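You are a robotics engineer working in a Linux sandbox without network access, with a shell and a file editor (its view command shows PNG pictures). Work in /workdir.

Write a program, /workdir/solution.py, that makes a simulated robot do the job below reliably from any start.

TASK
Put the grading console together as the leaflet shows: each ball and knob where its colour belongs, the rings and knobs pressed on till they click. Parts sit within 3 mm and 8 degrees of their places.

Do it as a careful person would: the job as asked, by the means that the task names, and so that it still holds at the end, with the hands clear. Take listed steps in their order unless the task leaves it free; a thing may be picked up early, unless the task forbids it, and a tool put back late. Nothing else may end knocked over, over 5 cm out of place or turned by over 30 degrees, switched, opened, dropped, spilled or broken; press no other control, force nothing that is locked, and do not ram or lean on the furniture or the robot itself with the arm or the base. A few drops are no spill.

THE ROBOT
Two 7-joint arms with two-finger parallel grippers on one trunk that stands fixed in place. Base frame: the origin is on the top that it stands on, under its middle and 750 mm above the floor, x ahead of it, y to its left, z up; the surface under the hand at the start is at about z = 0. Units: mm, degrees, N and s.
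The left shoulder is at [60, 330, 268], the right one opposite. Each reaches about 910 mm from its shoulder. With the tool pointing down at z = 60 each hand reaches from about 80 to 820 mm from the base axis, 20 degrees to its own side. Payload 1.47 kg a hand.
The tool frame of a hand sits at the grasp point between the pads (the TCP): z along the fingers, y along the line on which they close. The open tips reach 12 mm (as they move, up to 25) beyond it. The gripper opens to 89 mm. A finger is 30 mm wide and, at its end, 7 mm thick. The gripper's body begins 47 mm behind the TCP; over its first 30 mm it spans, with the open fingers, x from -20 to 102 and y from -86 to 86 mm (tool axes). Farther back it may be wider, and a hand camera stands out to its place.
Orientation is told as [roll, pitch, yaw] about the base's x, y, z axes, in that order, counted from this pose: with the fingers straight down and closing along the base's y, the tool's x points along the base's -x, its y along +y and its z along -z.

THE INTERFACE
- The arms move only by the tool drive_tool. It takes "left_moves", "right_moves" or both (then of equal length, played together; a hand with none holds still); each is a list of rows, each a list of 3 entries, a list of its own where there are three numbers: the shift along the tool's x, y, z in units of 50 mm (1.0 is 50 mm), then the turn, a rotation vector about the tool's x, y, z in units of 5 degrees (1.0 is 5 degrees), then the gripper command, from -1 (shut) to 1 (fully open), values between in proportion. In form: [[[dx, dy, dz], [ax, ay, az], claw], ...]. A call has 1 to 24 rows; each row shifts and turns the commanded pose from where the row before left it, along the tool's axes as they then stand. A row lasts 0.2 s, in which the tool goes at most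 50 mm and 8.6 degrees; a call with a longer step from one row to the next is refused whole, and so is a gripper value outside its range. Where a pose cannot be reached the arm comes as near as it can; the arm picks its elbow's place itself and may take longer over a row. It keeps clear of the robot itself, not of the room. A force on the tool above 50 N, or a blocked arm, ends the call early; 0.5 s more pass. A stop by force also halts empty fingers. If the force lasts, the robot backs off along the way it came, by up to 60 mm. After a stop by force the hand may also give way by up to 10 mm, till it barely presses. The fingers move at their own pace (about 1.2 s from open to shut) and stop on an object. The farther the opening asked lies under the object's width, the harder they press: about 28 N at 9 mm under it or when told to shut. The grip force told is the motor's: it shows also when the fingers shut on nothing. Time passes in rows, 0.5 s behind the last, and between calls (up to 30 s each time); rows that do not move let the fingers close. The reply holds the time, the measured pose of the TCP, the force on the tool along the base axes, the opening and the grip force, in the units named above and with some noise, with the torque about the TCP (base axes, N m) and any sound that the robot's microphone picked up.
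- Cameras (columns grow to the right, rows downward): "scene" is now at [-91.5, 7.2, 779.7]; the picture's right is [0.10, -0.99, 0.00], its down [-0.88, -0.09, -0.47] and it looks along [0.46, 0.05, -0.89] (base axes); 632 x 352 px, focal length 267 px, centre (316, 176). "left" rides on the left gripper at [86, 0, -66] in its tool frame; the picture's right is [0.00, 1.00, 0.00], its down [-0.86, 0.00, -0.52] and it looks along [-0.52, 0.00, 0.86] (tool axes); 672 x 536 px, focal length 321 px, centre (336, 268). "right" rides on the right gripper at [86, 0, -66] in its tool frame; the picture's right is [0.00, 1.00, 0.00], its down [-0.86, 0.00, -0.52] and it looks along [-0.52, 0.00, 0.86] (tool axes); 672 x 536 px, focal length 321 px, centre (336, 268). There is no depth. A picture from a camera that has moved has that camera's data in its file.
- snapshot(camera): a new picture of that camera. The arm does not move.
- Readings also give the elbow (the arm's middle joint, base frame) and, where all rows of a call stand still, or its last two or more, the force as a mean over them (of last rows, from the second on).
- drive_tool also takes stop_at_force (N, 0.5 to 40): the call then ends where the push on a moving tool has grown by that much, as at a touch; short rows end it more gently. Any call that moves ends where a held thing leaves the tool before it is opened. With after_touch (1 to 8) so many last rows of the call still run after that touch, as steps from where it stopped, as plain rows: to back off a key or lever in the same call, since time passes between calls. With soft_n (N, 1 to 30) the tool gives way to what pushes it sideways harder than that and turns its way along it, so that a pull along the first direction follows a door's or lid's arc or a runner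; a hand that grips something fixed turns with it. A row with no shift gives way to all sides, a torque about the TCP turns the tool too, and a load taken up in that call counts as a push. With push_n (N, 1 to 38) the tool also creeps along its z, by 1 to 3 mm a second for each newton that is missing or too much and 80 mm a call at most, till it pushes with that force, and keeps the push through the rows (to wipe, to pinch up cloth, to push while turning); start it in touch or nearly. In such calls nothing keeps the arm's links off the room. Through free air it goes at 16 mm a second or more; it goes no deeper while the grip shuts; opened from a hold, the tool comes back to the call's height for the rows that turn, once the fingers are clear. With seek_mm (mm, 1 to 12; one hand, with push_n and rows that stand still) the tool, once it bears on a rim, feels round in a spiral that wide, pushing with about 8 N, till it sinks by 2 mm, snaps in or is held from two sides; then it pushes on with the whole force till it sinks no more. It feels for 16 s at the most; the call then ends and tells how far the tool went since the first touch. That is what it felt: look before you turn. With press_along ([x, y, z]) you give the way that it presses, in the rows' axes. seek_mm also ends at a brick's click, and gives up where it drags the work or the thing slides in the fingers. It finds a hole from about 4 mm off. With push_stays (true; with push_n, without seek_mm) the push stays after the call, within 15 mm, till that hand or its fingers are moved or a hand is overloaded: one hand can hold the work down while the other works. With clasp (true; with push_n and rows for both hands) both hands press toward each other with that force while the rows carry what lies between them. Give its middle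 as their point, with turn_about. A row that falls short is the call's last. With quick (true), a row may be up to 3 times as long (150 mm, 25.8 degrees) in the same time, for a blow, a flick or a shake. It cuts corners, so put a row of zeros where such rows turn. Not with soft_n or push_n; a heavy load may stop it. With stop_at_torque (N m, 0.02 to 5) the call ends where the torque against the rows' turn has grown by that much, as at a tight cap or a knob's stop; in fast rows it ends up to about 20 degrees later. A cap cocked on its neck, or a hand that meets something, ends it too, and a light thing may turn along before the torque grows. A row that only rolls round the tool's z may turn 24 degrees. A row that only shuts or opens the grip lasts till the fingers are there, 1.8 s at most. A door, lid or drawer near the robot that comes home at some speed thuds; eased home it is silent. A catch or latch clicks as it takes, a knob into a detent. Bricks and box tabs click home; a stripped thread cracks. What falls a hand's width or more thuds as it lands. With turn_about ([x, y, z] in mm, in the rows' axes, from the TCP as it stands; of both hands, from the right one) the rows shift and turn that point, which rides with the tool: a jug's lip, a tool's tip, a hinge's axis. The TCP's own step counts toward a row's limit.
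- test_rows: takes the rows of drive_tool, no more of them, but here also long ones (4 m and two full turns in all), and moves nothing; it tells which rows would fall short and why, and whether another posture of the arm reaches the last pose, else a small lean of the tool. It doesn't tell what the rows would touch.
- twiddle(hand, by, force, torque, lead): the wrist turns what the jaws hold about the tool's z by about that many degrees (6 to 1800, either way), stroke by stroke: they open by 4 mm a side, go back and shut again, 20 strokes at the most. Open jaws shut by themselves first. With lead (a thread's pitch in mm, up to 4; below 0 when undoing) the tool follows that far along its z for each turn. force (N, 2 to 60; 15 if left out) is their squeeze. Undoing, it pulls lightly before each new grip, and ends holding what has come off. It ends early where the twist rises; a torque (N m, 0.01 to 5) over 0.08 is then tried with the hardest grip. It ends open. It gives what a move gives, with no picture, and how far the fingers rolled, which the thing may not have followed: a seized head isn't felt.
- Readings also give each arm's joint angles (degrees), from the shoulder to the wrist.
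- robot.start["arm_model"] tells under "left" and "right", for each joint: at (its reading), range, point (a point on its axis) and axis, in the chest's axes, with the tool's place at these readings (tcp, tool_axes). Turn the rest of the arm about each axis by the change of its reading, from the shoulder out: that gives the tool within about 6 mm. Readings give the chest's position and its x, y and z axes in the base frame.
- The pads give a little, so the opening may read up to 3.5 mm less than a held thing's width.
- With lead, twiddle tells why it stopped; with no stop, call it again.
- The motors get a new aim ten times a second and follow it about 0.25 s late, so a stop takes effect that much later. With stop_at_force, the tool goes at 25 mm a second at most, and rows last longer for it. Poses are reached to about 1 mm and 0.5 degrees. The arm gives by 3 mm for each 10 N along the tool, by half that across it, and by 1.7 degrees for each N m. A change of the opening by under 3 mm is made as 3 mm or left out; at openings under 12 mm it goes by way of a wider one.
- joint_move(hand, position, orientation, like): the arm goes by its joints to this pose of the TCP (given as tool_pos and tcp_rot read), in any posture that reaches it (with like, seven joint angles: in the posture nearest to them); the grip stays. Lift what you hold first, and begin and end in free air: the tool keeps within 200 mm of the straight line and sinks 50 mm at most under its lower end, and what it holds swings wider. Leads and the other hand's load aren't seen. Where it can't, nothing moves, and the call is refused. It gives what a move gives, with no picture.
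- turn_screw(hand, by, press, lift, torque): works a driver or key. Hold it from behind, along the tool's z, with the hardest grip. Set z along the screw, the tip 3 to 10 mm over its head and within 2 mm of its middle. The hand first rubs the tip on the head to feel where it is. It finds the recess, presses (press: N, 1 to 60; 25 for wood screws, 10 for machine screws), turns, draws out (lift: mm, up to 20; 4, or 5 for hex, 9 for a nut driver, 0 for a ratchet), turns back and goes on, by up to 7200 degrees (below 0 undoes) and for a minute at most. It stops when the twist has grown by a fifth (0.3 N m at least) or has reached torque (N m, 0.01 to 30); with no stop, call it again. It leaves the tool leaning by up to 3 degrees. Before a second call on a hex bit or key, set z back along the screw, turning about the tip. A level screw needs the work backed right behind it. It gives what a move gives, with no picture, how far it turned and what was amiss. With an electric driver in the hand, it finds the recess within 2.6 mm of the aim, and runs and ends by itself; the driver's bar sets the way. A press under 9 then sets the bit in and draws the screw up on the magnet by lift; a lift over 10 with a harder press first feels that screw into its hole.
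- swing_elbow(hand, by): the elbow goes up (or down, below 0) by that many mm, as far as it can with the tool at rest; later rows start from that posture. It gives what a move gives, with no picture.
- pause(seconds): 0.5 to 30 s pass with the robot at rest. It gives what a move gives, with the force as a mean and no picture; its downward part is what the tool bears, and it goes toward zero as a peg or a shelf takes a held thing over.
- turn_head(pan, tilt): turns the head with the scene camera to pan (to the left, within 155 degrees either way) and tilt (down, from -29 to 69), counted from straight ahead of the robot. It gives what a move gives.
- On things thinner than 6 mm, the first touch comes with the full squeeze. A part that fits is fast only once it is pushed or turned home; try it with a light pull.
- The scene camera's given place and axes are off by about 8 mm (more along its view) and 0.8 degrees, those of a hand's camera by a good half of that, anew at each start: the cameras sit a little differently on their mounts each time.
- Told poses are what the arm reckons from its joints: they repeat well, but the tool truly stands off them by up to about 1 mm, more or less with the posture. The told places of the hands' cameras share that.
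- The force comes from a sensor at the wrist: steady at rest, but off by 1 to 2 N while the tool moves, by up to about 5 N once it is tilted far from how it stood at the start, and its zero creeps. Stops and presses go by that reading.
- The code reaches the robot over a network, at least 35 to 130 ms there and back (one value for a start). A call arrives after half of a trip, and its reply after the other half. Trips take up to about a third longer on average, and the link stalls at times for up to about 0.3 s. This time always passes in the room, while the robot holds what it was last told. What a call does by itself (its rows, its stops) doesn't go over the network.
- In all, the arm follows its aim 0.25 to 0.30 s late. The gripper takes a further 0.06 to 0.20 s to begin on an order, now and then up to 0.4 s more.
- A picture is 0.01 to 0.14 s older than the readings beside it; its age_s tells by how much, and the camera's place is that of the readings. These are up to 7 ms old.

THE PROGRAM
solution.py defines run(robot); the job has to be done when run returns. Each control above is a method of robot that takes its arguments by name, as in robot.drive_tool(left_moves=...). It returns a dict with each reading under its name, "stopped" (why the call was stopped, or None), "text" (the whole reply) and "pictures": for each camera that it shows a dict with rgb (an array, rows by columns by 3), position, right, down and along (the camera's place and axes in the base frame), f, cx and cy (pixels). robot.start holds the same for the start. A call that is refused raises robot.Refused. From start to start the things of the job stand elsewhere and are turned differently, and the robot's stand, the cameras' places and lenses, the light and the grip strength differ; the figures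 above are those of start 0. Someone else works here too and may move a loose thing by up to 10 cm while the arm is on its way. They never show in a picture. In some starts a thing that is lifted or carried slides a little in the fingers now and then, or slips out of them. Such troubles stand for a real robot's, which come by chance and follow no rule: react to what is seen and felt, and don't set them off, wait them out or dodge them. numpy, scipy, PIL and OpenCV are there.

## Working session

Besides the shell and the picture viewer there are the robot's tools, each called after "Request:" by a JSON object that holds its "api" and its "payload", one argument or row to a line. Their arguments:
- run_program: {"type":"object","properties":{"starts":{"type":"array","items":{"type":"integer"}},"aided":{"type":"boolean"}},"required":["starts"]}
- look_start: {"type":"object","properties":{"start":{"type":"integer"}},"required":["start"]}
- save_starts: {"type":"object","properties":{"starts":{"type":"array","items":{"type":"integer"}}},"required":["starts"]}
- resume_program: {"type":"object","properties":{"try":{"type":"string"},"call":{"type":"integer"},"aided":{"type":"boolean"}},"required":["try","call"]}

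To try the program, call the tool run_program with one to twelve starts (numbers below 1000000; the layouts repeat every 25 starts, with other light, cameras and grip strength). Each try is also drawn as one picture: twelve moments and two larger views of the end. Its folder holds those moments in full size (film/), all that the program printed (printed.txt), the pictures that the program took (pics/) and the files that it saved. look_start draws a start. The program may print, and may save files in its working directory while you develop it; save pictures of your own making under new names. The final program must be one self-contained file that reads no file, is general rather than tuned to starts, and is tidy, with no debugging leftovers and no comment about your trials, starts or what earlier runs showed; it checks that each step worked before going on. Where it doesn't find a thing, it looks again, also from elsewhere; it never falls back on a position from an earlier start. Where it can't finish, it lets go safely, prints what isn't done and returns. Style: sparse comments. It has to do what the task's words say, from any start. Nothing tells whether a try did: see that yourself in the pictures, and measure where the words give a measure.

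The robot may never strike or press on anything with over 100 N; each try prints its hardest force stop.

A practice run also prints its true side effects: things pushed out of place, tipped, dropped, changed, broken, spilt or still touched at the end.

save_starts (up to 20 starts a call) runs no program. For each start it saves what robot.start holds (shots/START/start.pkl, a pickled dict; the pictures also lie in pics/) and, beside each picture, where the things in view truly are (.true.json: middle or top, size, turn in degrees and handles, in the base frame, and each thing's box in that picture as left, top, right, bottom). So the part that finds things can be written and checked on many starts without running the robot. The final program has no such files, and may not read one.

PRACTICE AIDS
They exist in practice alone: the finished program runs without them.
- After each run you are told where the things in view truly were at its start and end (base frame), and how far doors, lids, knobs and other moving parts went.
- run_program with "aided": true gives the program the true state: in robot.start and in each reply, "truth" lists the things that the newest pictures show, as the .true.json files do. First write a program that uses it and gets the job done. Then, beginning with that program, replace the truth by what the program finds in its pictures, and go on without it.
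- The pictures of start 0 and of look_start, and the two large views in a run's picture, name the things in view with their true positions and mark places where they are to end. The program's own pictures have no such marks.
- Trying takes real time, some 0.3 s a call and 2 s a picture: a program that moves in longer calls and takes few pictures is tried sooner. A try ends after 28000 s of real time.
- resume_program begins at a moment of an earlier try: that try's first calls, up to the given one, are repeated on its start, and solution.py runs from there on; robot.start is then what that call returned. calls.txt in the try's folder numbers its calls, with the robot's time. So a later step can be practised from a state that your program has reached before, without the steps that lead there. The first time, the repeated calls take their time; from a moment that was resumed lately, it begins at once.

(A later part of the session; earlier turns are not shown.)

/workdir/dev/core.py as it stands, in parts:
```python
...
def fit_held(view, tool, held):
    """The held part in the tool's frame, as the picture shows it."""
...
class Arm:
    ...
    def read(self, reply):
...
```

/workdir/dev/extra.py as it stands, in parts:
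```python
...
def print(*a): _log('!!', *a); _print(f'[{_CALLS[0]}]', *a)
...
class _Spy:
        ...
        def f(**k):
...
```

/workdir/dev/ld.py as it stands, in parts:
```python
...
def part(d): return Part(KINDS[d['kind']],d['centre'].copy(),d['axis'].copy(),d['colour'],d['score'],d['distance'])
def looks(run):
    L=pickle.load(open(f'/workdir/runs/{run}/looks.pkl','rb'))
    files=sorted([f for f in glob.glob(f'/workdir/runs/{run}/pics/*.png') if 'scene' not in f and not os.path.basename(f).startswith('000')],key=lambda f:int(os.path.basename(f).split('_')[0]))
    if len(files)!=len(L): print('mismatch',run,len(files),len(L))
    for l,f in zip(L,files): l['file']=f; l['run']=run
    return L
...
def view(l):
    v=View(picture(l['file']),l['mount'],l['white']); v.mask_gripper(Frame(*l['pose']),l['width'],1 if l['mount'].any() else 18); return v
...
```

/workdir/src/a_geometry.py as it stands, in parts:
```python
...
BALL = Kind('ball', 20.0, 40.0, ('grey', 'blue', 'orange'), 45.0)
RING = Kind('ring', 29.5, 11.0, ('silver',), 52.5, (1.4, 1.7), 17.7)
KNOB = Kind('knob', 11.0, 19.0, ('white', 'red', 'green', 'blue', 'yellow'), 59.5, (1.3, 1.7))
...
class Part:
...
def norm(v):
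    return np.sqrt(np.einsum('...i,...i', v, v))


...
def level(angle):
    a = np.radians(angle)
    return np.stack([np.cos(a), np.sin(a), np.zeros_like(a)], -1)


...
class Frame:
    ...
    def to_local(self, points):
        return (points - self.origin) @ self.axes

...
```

```bash
cd /workdir; cat >> dev/ld.py <<'E'
def true_parts(l):
    T=l['truth']; T=T['things'] if isinstance(T,dict) else T; out=[]
    for t in T:
        n,c=t['name'],np.array(t['centre'],float)
        k=RING if 'ring' in n else BALL if 'trackball' in n else KNOB if 'knob' in n else None
        if k is None: continue
        p=Part(k,c,colour='silver' if k is RING else n.split()[0]); p.tilt=t['tilt']; p.yaw=t['yaw']; p.box=t.get('box')
        if k is KNOB and 50<t['tilt']<130: p.axis=level(t['yaw']+90.)
        out.append(p)
    return out
def runs(pat): return sorted(os.path.basename(r) for r in glob.glob('/workdir/runs/'+pat))
E
cat > /tmp/a.py <<'E'
exec(open('/workdir/dev/ld.py').read())
R={}
for run in runs('010_*'):
  for l in looks(run):
    if l['why']!='deliver': continue
    h=part(l['held']); tool=Frame(*l['pose']); v=view(l)
    T=[p for p in true_parts(l) if p.kind is h.kind and norm(p.centre-tool.origin)<50]
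    if not T: print('none',run,l['call']); continue
    t=tool.to_local(T[0].centre); f=fit_held(v,tool,h)
    R.setdefault(h.kind.name,[]).append(np.r_[h.centre-t,f.centre-t])
    if norm(h.centre-t)>3.2 or norm(f.centre-t)>4: print(run[-3:],l['call'],h.kind.name,'true',t.round(1),'tilt',T[0].tilt,'prior',(h.centre-t).round(1),'fit',(f.centre-t).round(1),f'{f.score:.2f}', 'tilts',np.degrees(np.arccos([(tool.axes@h.axis)[2].clip(-1,1),(tool.axes@f.axis)[2].clip(-1,1)])).round())
for k,a in R.items():
    a=np.array(a); m=np.median(a,0); print(k,len(a),m.round(2),(1.48*np.median(abs(a-m),0)).round(2))
E
python3 /tmp/a.py
```

```text
100 88 ring true [12.8 -0.3 20. ] tilt 12 prior [-1.1  0.3  0.9] fit [-2.6 -0.2  3.8] 0.74 tilts [12. 16.]
100 91 ring true [13.3 -0.  20.6] tilt 12 prior [-3.1 -0.5  3.2] fit [-4.3 -0.2  2.2] 0.74 tilts [16. 13.]
100 93 ring true [13.1  0.4 20.3] tilt 12 prior [-4.1 -0.7  2.6] fit [-4.   0.2  4.8] 0.75 tilts [13. 16.]
100 97 ring true [14.1  0.3 20. ] tilt 13 prior [-5.   0.4  5. ] fit [-4.8 -0.4  4. ] 0.56 tilts [16. 15.]
100 99 ring true [13.   0.1 20.3] tilt 12 prior [-3.7 -0.2  3.7] fit [-3.4 -0.6  1.5] 0.75 tilts [15. 12.]
100 101 ring true [12.8  0.  20.9] tilt 12 prior [-3.2 -0.5  0.9] fit [-2.8 -0.7  0.9] 0.57 tilts [12. 12.]
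100 103 ring true [13.9  0.  20.7] tilt 12 prior [-4.  -0.8  1.1] fit [-3.9 -0.2  3.5] 0.73 tilts [12. 16.]
100 106 ring true [13.5  1.  21. ] tilt 12 prior [-3.4 -1.1  3.3] fit [-3.8 -0.7  1.5] 0.59 tilts [16. 13.]
100 108 ring true [12.7  0.2 19.9] tilt 12 prior [-3.1  0.1  2.6] fit [-1.6  0.5  3.2] 0.58 tilts [13. 15.]
100 111 ring true [13.1  0.3 20.4] tilt 13 prior [-2.   0.3  2.7] fit [-3.5  0.7  3.9] 0.58 tilts [16. 16.]
100 113 ring true [12.5  0.4 20.1] tilt 13 prior [-2.9  0.5  4.2] fit [-2.5  0.4  1.6] 0.59 tilts [16. 13.]
100 115 ring true [13.  -0.2 20.8] tilt 12 prior [-3.   1.   0.9] fit [-4.4  1.5  3. ] 0.50 tilts [12. 12.]
100 117 ring true [12.4  0.2 20.5] tilt 12 prior [-3.8  1.1  3.2] fit [-4.1  1.   3.3] 0.56 tilts [12. 12.]
100 119 ring true [13.3  0.2 20.7] tilt 12 prior [-5.   1.   3.2] fit [-4.8  0.9  3.1] 0.50 tilts [12. 12.]
100 121 ring true [13.3  0.1 20.5] tilt 12 prior [-4.8  1.   3.3] fit [-4.4  1.3  2.9] 0.54 tilts [12. 12.]
100 123 ring true [13.5 -0.2 20.2] tilt 12 prior [-4.6  1.7  3.2] fit [-4.9  1.3  3.3] 0.50 tilts [12. 12.]
100 125 ring true [12.9  0.2 20.9] tilt 12 prior [-4.4  0.9  2.6] fit [-2.9  0.5  0.8] 0.60 tilts [12. 12.]
100 127 ring true [12.7 -0.2 20.1] tilt 12 prior [-2.7  0.9  1.7] fit [-3.6  1.3  2.8] 0.50 tilts [12. 12.]
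100 129 ring true [13.1  0.3 20.9] tilt 12 prior [-4.   0.8  1.9] fit [-3.   0.   1.2] 0.60 tilts [12. 12.]
100 131 ring true [12.6  0.1 19.9] tilt 12 prior [-2.5  0.2  2.3] fit [-7.4 -0.7 11.4] 0.57 tilts [12. 17.]
100 134 ring true [12.8  0.6 20.5] tilt 12 prior [-7.6 -1.2 10.7] fit [-10.   -0.1  11.9] 0.68 tilts [17. 14.]
100 136 ring true [12.7  0.5 20.2] tilt 12 prior [-9.8 -0.  12.2] fit [-8.6  0.1 13.3] 0.56 tilts [14. 17.]
100 139 ring true [13.1 -0.1 20.6] tilt 12 prior [-9.   0.7 12.8] fit [-9.8  1.6 11.8] 0.63 tilts [17. 14.]
100 141 ring true [13.3  0.1 19.5] tilt 12 prior [-10.    1.4  12.8] fit [-9.3  0.7 12. ] 0.69 tilts [14. 14.]
100 143 ring true [13.1  0.2 20.5] tilt 12 prior [-9.   0.6 11. ] fit [-9.1  0.5 13.9] 0.59 tilts [14. 17.]
100 146 ring true [13.6 -0.2 20. ] tilt 13 prior [-9.7  0.9 14.5] fit [-9.5  0.4 13.4] 0.56 tilts [17. 17.]
100 148 ring true [14.8  0.5 20. ] tilt 12 prior [-10.6  -0.2  13.4] fit [-10.6   0.5  12.8] 0.67 tilts [17. 14.]
100 150 ring true [13.8  0.3 19.8] tilt 12 prior [-9.6  0.7 13.1] fit [-8.7  1.2 14.2] 0.53 tilts [14. 17.]
100 153 ring true [14.1 -0.2 21.5] tilt 11 prior [-9.1  1.7 12.4] fit [-6.4  1.9  9.9] 0.58 tilts [17. 17.]
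100 155 ring true [14.2  0.8 21.6] tilt 11 prior [-6.5  0.9  9.8] fit [-10.1   0.5  14.6] 0.70 tilts [17. 15.]
100 159 ring true [15.5 -0.2 21.6] tilt 11 prior [-11.4   1.5  14.6] fit [-10.3   1.7  16. ] 0.62 tilts [15. 19.]
100 162 ring true [16.1 -1.2 22.1] tilt 11 prior [-10.9   2.8  15.5] fit [-11.7   2.4  15. ] 0.69 tilts [18. 15.]
100 164 ring true [15.   0.2 22. ] tilt 11 prior [-10.6   0.9  15.1] fit [-11.3   1.5  14.8] 0.63 tilts [15. 15.]
102 140 ring true [ 1.1  0.3 18.4] tilt 180 prior [-1.1 -0.3  0.4] fit [-5.4 -0.8  0.5] 0.47 tilts [0. 7.]
102 145 ring true [ 0.9  0.7 19. ] tilt 167 prior [-5.2 -1.2 -0.1] fit [-4.7 -1.1 -1.7] 0.36 tilts [0. 4.]
102 150 ring true [ 0.8  0.1 18.6] tilt 169 prior [-4.5 -0.4 -1.3] fit [-1.4 -0.9 -4.2] 0.40 tilts [0. 2.]
102 152 ring true [ 1.1 -0.2 19.1] tilt 167 prior [-1.7 -0.7 -4.7] fit [-2.3 -1.  -4.3] 0.40 tilts [1. 0.]
102 155 ring true [ 1.1 -0.3 18.5] tilt 168 prior [-2.3 -1.  -3.7] fit [-1.4 -1.  -3.9] 0.40 tilts [0. 1.]
102 158 ring true [ 1.2 -0.3 18.8] tilt 167 prior [-1.5 -0.9 -4.2] fit [-3.  -0.9 -2.9] 0.43 tilts [1. 2.]
102 217 knob true [ 2.6  0.3 19.1] tilt 0 prior [-1.6 -0.3  0.7] fit [-3.6  0.7  1.9] 0.53 tilts [0. 0.]
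102 292 knob true [ 2.3 -0.4 18.8] tilt 0 prior [-2.4  0.4  0.6] fit [-3.7  0.9  1.6] 0.57 tilts [0. 0.]
102 411 ring true [ 1.   0.7 18.7] tilt 180 prior [-1.3 -0.7 -0.3] fit [-5.4 -1.2 -0.5] 0.44 tilts [0. 8.]
102 417 ring true [ 0.8  0.3 18.1] tilt 169 prior [-5.2 -0.8  0. ] fit [-3.9 -0.7 -2.2] 0.43 tilts [0. 1.]
102 419 ring true [ 0.6  0.2 17.9] tilt 170 prior [-3.7 -0.6 -2. ] fit [-3.9 -0.6 -1.7] 0.43 tilts [1. 1.]
102 421 ring true [-0.1 -0.5 18.3] tilt 169 prior [-3.2  0.1 -2.1] fit [-1.6 -0.4 -2.9] 0.44 tilts [0. 1.]
102 424 ring true [ 0.6  0.2 17.9] tilt 170 prior [-2.3 -1.1 -2.5] fit [-3.7 -0.8 -2. ] 0.44 tilts [0. 1.]
102 427 ring true [ 0.6 -0.5 18.1] tilt 169 prior [-3.8 -0.1 -2.2] fit [-3.8 -0.  -2.3] 0.44 tilts [1. 1.]
102 430 ring true [ 1.2  0.1 18.5] tilt 169 prior [-4.3 -0.6 -2.6] fit [-2.6 -0.6 -3.4] 0.44 tilts [1. 0.]
102 432 ring true [ 1.5  0.  18.5] tilt 169 prior [-2.9 -0.5 -3.4] fit [-4.   0.3 -2.1] 0.43 tilts [0. 1.]
102 435 ring true [ 0.5  0.6 18.4] tilt 170 prior [-3.  -0.2 -1.9] fit [-2.3 -1.1 -3. ] 0.44 tilts [0. 0.]
102 438 ring true [ 0.8  0.2 18.6] tilt 170 prior [-2.6 -0.7 -3.2] fit [-4.7 -0.2 -1.9] 0.37 tilts [0. 1.]
102 441 ring true [ 0.8 -0.4 18.1] tilt 170 prior [-4.7  0.3 -1.4] fit [-3.7 -0.3 -1.8] 0.41 tilts [0. 1.]
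102 443 ring true [ 0.5  0.  18.8] tilt 170 prior [-3.4 -0.7 -2.4] fit [-1.5 -0.9 -3.8] 0.43 tilts [0. 0.]
102 446 ring true [ 0.5 -0.1 18.5] tilt 170 prior [-1.5 -0.7 -3.5] fit [-5.7 -0.6 -0.5] 0.41 tilts [0. 1.]
102 449 ring true [ 0.7  0.5 17.8] tilt 171 prior [-5.9 -1.2  0.1] fit [-2.3 -1.1 -2.8] 0.44 tilts [0. 0.]
102 451 ring true [ 1.   0.5 18.1] tilt 170 prior [-2.5 -1.  -3.1] fit [-4.2 -0.7 -1.8] 0.41 tilts [0. 1.]
102 454 ring true [ 0.7  0.2 17.9] tilt 170 prior [-4.  -0.4 -1.7] fit [-1.8 -1.  -3. ] 0.45 tilts [0. 1.]
104 38 ball true [-1.5 -0.5 13.4] tilt 1 prior [1.4 0.5 5.4] fit [-1.7  0.   2. ] 0.56 tilts [0. 0.]
104 54 ball true [ 0.4 -0.  13. ] tilt 42 prior [0.2 0.  5. ] fit [-1.6 -0.3  0.9] 0.48 tilts [0. 0.]
112 167 knob true [ 1.2 -0.4 18.9] tilt 0 prior [-0.9  0.4  0.7] fit [-9.8  0.2 -0.3] 0.47 tilts [ 0. 40.]
112 170 knob true [ 0.8 -1.1 19.4] tilt 10 prior [-9.5  0.9 -0.9] fit [-2.6  0.4  2.6] 0.70 tilts [31. 10.]
112 173 knob true [ 1.6 -0.2 19.8] tilt 0 prior [-3.4 -0.5  2.2] fit [-2.4  0.2  1.8] 0.53 tilts [0. 0.]
112 231 knob true [-6.9  1.1 17.2] tilt 28 prior [-1.4 -1.1 -0.7] fit [-2.8 -1.9  2.7] 0.69 tilts [28. 28.]
113 201 knob true [-8.9 -0.3 16.5] tilt 28 prior [0.7 0.3 0.5] fit [-2.4 -0.2  3.2] 0.67 tilts [28. 28.]
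113 236 knob true [ 0.6  0.2 17.3] tilt 2 prior [-0.5 -0.2  3.2] fit [-0.  -0.1  0.7] 0.48 tilts [ 0. 11.]
118 225 knob true [-3.1  1.1 25.2] tilt 88 prior [-0.2 -1.1 -1. ] fit [-5.4 -1.6  5.9] 0.42 tilts [90. 90.]
124 55 ball true [ 0.9 -0.1 14.2] tilt 1 prior [-0.3  0.1  5.3] fit [-1.4  0.   1.8] 0.46 tilts [0. 0.]
124 71 ball true [-0.2 -0.7 13.6] tilt 1 prior [0.3 0.7 3.8] fit [-1.6  0.6  1.2] 0.75 tilts [0. 0.]
ball 36 [-0.21 -0.02  0.11 -0.9  -0.02  0.59] [0.83 0.52 0.32 0.88 0.61 0.78]
ring 87 [-2.64  0.02  0.15 -2.98 -0.01  1.81] [3.08 0.79 2.73 1.77 1.05 1.95]
knob 89 [-0.52  0.02  0.1  -1.75  0.02  1.48] [1.06 0.37 0.59 1.   0.85 0.67]
```

```bash
cd /workdir; wc -l src/*.py dev/*.py; cat src/a_geometry.py
```

```text
   363 src/a_geometry.py
   433 src/b_vision.py
   180 src/c_arm.py
   209 src/d_plan.py
   332 src/e_job.py
    77 dev/aid.py
    84 dev/base.py
     6 dev/build.py
  1525 dev/core.py
    22 dev/dims.py
    18 dev/dims2.py
     5 dev/ed.py
    58 dev/extra.py
    49 dev/geo.py
     9 dev/k.py
    44 dev/ld.py
    26 dev/meas.py
    73 dev/mock.py
    11 dev/mont.py
    13 dev/mont2.py
    11 dev/summ.py
    26 dev/t1.py
     7 dev/t2.py
    18 dev/t3.py
    12 dev/t4.py
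    14 dev/tile.py
    13 dev/tp.py
    50 dev/x1.py
  3688 total
"""Puts the grading console together in the leaflet's order: balls, rings, knobs.

Lengths are in mm and angles in degrees. The console's frame lies on the table
under its middle, with x toward the leaflet and y to the left.
"""
from contextlib import suppress
from dataclasses import dataclass, field, replace
from functools import lru_cache, reduce
from itertools import product

import cv2
import numpy as np
from scipy.optimize import least_squares
from scipy.spatial.transform import Rotation

UP = np.array([0.0, 0.0, 1.0])
TOOL_DOWN = np.diag([-1.0, 1.0, -1.0])
FULL_OPEN = 89.0
CAMERA = np.array([86.0, 0.0, -66.0])
WRIST = 240.0
CARRY_HEIGHT = 92.0

BOARD_TOP, PLATE_TOP, SHAFT_TOP = 11.0, 47.0, 61.0
SOCKETS = [(-30.0, y) for y in (108.0, 0.0, -108.0)]
SHAFTS = [(43.0, y) for y in (128.0, 64.0, 0.0, -64.0, -128.0)]
BALL_RESTS = [(x, 270.0) for x in (-95.0, -10.0, 75.0)]
TABLE = np.array([[-425, -700, -50], [385, 700, 900]])
BOARD = np.array([[-165, -340, -50], [355, 340, BOARD_TOP]])
BODY = np.array([[-85, -170, 0], [85, 170, PLATE_TOP]])
DISPLAY = np.array([[73, -170, 0], [85, 170, 61]])
LEAFLET_FOOT, LEAFLET_BACK, LEAFLET_SIDE, LEAFLET_TOP = 159.5, 353.0, 210.0, 276.0
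LEAFLET_UP = np.array([0.4515, 0.0, 0.8923])
MAST_BLOCK = np.array([[-70, -26, 0], [62, 26, 116]])
MAST_POSTS = [(0, 0, 51, 50), (0, 0, 42, 95), (0, 0, 19, 800)]

SURVEY = [(x, y, 20.0) for x, y in ((-170, 270), (30, 270), (-190, 0), (90, 0), (-170, -270), (30, -270))]
WIDER_SURVEY = [(x, y, 20.0) for x, y in product((-300, -60, 180), (-500, 500))] + [
    (x, y, 20.0) for x, y in product((-340, 260), (-280, 280))]
FROM_ABOVE = [(0.2 * tilt, yaw, tilt) for tilt in (0, 15, 30, 45) for yaw in np.arange(0, 360, 20.0)]
FROM_ASIDE = [(0.2 * abs(tilt - 30), yaw, tilt) for _, yaw, tilt in FROM_ABOVE]

BALL_ORDER = ('blue', 'grey', 'orange')
KNOB_ORDER = ('red', 'green', 'blue', 'yellow', 'white')
BORE_CONTRAST = 0.09
PLATE_TINT = np.array([0.97, 0.99, 1.04])
HUES = {'red': 0, 'orange': 25, 'yellow': 48, 'green': 135, 'blue': 220}


@dataclass(frozen=True)
class Kind:
    name: str
    radius: float
    height: float
    colours: tuple
    seated: float
    chamfer: tuple = (0.0, 0.0)
    bore: float = 0.0


BALL = Kind('ball', 20.0, 40.0, ('grey', 'blue', 'orange'), 45.0)
RING = Kind('ring', 29.5, 11.0, ('silver',), 52.5, (1.4, 1.7), 17.7)
KNOB = Kind('knob', 11.0, 19.0, ('white', 'red', 'green', 'blue', 'yellow'), 59.5, (1.3, 1.7))


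@dataclass(eq=False)
class Part:
    kind: Kind
    centre: np.ndarray
    axis: np.ndarray = field(default_factory=UP.copy)
    colour: str = ''
    score: float = 0.0
    distance: float = np.inf
    way_known: bool = False

    @property
    def lying(self):
        return abs(self.axis[2]) < 0.5

    @property
    def upright(self):
        return self.axis[2] >= 0.5

    @property
    def half_height(self):
        if self.kind is BALL:
            return BALL.radius
        return abs(self.axis[2]) * self.kind.height / 2 + norm(self.axis[:2]) * self.kind.radius

    @property
    def across(self):
        """The width between the fingers, for a part in the tool's frame."""
        return self.kind.height if abs(self.axis[1]) > 0.7 else 2 * self.kind.radius

    @property
    def spread(self):
        return np.hypot(self.kind.radius, self.kind.height / 2) if self.lying else self.kind.radius

    def overlaps(self, other):
        if {self.kind, other.kind} == {BALL, RING} and min(self.centre[2], other.centre[2]) > PLATE_TOP - 6:
            return False
        return norm((self.centre - other.centre)[:2]) < 0.75 * (self.kind.radius + other.kind.radius)


@dataclass(eq=False)
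class Seat:
    kind: Kind
    colour: str
    spot: tuple
    filled: bool = False
    clicked: bool = False
    done: bool = False

    def __str__(self):
        return f'{self.colour} {self.kind.name} at y = {self.spot[1]:.0f} on the console'

    def takes(self, part):
        return part.kind is self.kind and part.colour == self.colour

    def part(self, frame):
        """The part as it rests on this seat before it is pressed home."""
        return Part(self.kind, frame.to_base([*self.spot, self.kind.seated + 1.3 * (self.kind is not BALL)]),
                    colour=self.colour)


class Setback(Exception):
    """A step did not work out and has to be tried afresh."""


class Refusal(Setback):
    """The arm could not make a move."""


class Missing(Setback):
    """A part was searched for in vain."""


class Slip(Setback):
    def __init__(self, part):
        super().__init__('it slipped out of the fingers')
        self.part = part


def norm(v):
    return np.sqrt(np.einsum('...i,...i', v, v))


def cross(a, b):
    a, b, ahead, behind = np.asarray(a), np.asarray(b), [1, 2, 0], [2, 0, 1]
    return a.take(ahead, -1) * b.take(behind, -1) - a.take(behind, -1) * b.take(ahead, -1)


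def unit(v):
    return v / np.maximum(norm(v), 1e-9)[..., None]


def wrap(angle):
    return (angle + 180) % 360 - 180


def turn(rotvec):
    return cv2.Rodrigues(np.radians(rotvec))[0]


def turn_between(a, b):
    """The rotation vector, in a's axes, that takes the axes a to the axes b."""
    return Rotation.from_matrix(a.T @ b).as_rotvec(degrees=True)


def tipping(a, b):
    """The shortest rotation that takes the direction a to b."""
    normal = cross(a, b)
    return turn(unit(normal) * np.degrees(np.arctan2(norm(normal), a @ b)))


def heading(v):
    return np.degrees(np.arctan2(v[..., 1], v[..., 0]))


def level(angle):
    a = np.radians(angle)
    return np.stack([np.cos(a), np.sin(a), np.zeros_like(a)], -1)


def tool_axes(yaw, lean=0.0, roll=0.0):
    """The tool pointing down; a positive lean lifts the side with the camera."""
    return turn([0, 0, yaw]) @ turn([0, lean, 0]) @ turn([roll, 0, 0]) @ TOOL_DOWN


@dataclass(eq=False)
class Frame:
    origin: np.ndarray
    axes: np.ndarray

    @classmethod
    def flat(cls, x, y, yaw):
        return cls(np.array([x, y, 0.0]), turn(yaw * UP))

    @classmethod
    def stack(cls, frames):
        return cls(np.array([f.origin for f in frames]), np.array([f.axes for f in frames]))

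    @property
    def yaw(self):
        return heading(cross(self.axes[..., 1], UP))

    def shifted(self, by):
        return Frame(self.origin + by, self.axes)

    def to_base(self, points):
        return np.asarray(points, float) @ self.axes.T + self.origin

    def to_local(self, points):
        return (points - self.origin) @ self.axes

    def part_to_base(self, part):
        return replace(part, centre=self.to_base(part.centre), axis=self.axes @ part.axis)

    def part_to_local(self, part):
        return replace(part, centre=self.to_local(part.centre), axis=part.axis @ self.axes)


def tip_reach(width):
    """How far the finger tips stand beyond the TCP at this opening."""
    return np.sqrt(55.0 ** 2 - ((width - 19.3) / 2) ** 2) - 29.75


def gripper_boxes(width):
    """The fingers and the palm as (low corner, high corner) in the tool's frame."""
    half, tip = width / 2, tip_reach(width)
    knuckle = np.array([half + 12, tip - 48])
    elbow = np.array([50 + 0.34 * width, -41 - 0.32 * width])
    finger = [((-15, half, tip - 44), (15, half + 7, tip)),
              ((-9, half + 7, tip - 44), (9, half + 14, tip - 8)),
              ((-14, half, tip - 68), (14, half + 18, tip - 42))]
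    for y, z in np.linspace(knuckle, elbow, 5)[1:]:
        finger.append(((-8, y - 7, z - 20), (8, y + 7, z + 7)))
    mirrored = [((a[0], -b[1], a[2]), (b[0], -a[1], b[2])) for a, b in finger]
    return np.array(finger + mirrored + [((-22, -54, -68), (22, 54, -47))], float)


@lru_cache(maxsize=None)
def gripper_points(width):
    """Points on the whole hand with its camera, in the tool's frame."""
    rear = [((-30, -54, -125), (30, 54, -68)), ((-40, -50, -180), (40, 50, -125)),
            ((-55, -20, -128), (-30, 20, -78)), ((74, -20, -104), (112, 20, -60))]
    points = []
    for low, high in np.concatenate([gripper_boxes(width), rear]):
        step = 7.5 if high[2] > -10 else 25.0
        counts = np.ceil((high - low) / step).astype(int) + 1
        grid = np.array(list(product(*map(np.linspace, low, high, counts))))
        points.append(grid[(np.isclose(grid, low) | np.isclose(grid, high)).sum(1) >= 2])
    return np.concatenate(points)


def circle(axis, count):
    """Radial directions round an axis, and their tangents."""
    a = unit(cross(axis, [1.0, 0, 0] if abs(axis[0]) < 0.8 else [0, 1.0, 0]))
    b = cross(axis, a)
    angle = np.linspace(0, 2 * np.pi, count, endpoint=False)[:, None]
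    return np.cos(angle) * a + np.sin(angle) * b, np.cos(angle) * b - np.sin(angle) * a


def hull_points(part):
    rim = part.kind.radius * circle(part.axis, 12)[0]
    return np.concatenate([part.centre + side * part.kind.height / 2 * part.axis + rim for side in (-1, 1)])


def box_gap(points, box):
    d = np.maximum(box[0] - points, points - box[1])
    return norm(np.maximum(d, 0)) + np.minimum(reduce(np.maximum, np.moveaxis(d, -1, 0)), 0)


def post_gap(points, posts):
    """Distance to the nearest of some upright cylinders (x, y, radius, top)."""
    gaps = []
    for x, y, radius, top in posts:
        side, over = norm(points[..., :2] - (x, y)) - radius, points[..., 2] - top
        gaps.append(np.where(over > 0, np.sqrt(np.maximum(side, 0) ** 2 + over ** 2), np.maximum(side, over)))
    return reduce(np.minimum, gaps, np.inf)


class Bench:
    """What stands on the table: the kit, the robot's own feet and the parts."""

    def __init__(self, shoulders):
        self.frame = None
        self.parts, self.seats = [], []
        self.posts = MAST_POSTS + [(x, y, r, z) for x, y, _ in shoulders for r, z in ((66, 14), (48, 330))]

    def table_margin(self, points):
        return -box_gap(self.frame.to_local(points) * [1, 1, 0] + 400 * UP, TABLE)

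    def fitted(self):
        return [seat.part(self.frame) for seat in self.seats if seat.filled]

    def floor(self, points):
        local = self.frame.to_local(points)[..., :2]
        height = np.zeros(local.shape[:-1])
        for box in (BOARD, BODY):
            height[((local >= box[0, :2]) & (local <= box[1, :2])).all(-1)] = box[1, 2]
        return height

    def relief(self, points):
        """The height of whatever a ring could rest on."""
        height, local = self.floor(points), self.frame.to_local(points)
        for rest in BALL_RESTS:
            height[abs(norm(local[:, :2] - rest) - 15.5) < 3] = BOARD_TOP + 4
        for shaft in SHAFTS:
            height[norm(local[:, :2] - shaft) < 4] = SHAFT_TOP
        height[box_gap(local * [1, 1, 0] + UP, DISPLAY) < 0] = DISPLAY[1, 2]
        for part in self.fitted():
            if part.kind is BALL:
                inside = BALL.radius ** 2 - norm(points[:, :2] - part.centre[:2]) ** 2
                height = np.where(inside > 0, part.centre[2] + np.sqrt(abs(inside)), height)
        return height

    def floor_gap(self, points):
        local, wider = self.frame.to_local(points), np.array([[-1, -1, 0], [1, 1, 0]])
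        return np.minimum.reduce([points[..., 2], box_gap(local, BOARD + wider), box_gap(local, BODY + wider),
                                  post_gap(local, [(x, y, 19, BOARD_TOP + 4) for x, y in BALL_RESTS])])

    def wall_gap(self, points):
        """Distance to the fixed things that stand up from the table and the board."""
        gap = np.minimum(post_gap(points, self.posts), box_gap(points, MAST_BLOCK))
        if self.frame is None:
            return gap
        local = self.frame.to_local(points)
        x, y, z = np.moveaxis(local, -1, 0)
        face = (LEAFLET_FOOT - x) * LEAFLET_UP[2] + (z - BOARD_TOP) * LEAFLET_UP[0]
        leaflet = np.maximum.reduce([face, x - LEAFLET_BACK, abs(y) - LEAFLET_SIDE, z - LEAFLET_TOP])
        return np.minimum.reduce([gap, leaflet, box_gap(local, DISPLAY), box_gap(local, BODY - [0 * UP, 7 * UP])])

    def air_gap(self, points):
        """Distance to the walls and to the layer in which parts may lie."""
        gap = np.minimum(self.wall_gap(points), points[..., 2] - 55)
        if self.frame is None:
            return gap
        return np.minimum(gap, box_gap(self.frame.to_local(points), BODY + [0 * UP, 25 * UP]))

    def gap(self, points, skip=None):
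        """Distance to all that the hand must not touch, apart from the floors and what is at skip."""
        posts = [(*self.frame.to_base([*s, 0])[:2], 3.5, SHAFT_TOP) for s in SHAFTS]
        posts += [(*p.centre[:2], p.spread, p.centre[2] + p.half_height) for p in self.parts + self.fitted()]
        low, high = points.min(0) - 90, points.max(0) + 90
        posts = [p for p in posts if low[0] < p[0] < high[0] and low[1] < p[1] < high[1]
                 and (skip is None or np.hypot(p[0] - skip[0], p[1] - skip[1]) > 5)]
        return np.minimum(self.wall_gap(points), post_gap(points, posts))

    def hides(self, points, eye):
        steps = np.array([7, 12, 18, 26, 36, 50, 70, 95, 125, 165, 220, 290])
        rays = eye - points
        along = np.minimum(steps, norm(rays)[:, None] - 30)
        return (self.wall_gap(points[:, None] + unit(rays)[:, None] * along[..., None]) < 0).any(1)

    def resting_ring(self, xy):
        """The ring at this spot, tilted so that its middle lies lowest."""
        under = np.concatenate([r * level(np.arange(0, 360, 7.5)) for r in (19, 22.5, 26, 29)])
        height = self.relief(np.array([*xy, 0]) + under)
        slopes = np.concatenate([np.tan(np.radians(t)) * level(np.arange(0, 360, 10)) for t in range(0, 27)])
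        middle = (height - slopes @ under.T).max(1)
        best = np.argmin(middle + 0.5 * norm(slopes))
        axis = unit(UP - slopes[best])
        return Part(RING, np.array([*xy, middle[best] + RING.height / 2 / axis[2]]), axis)
```

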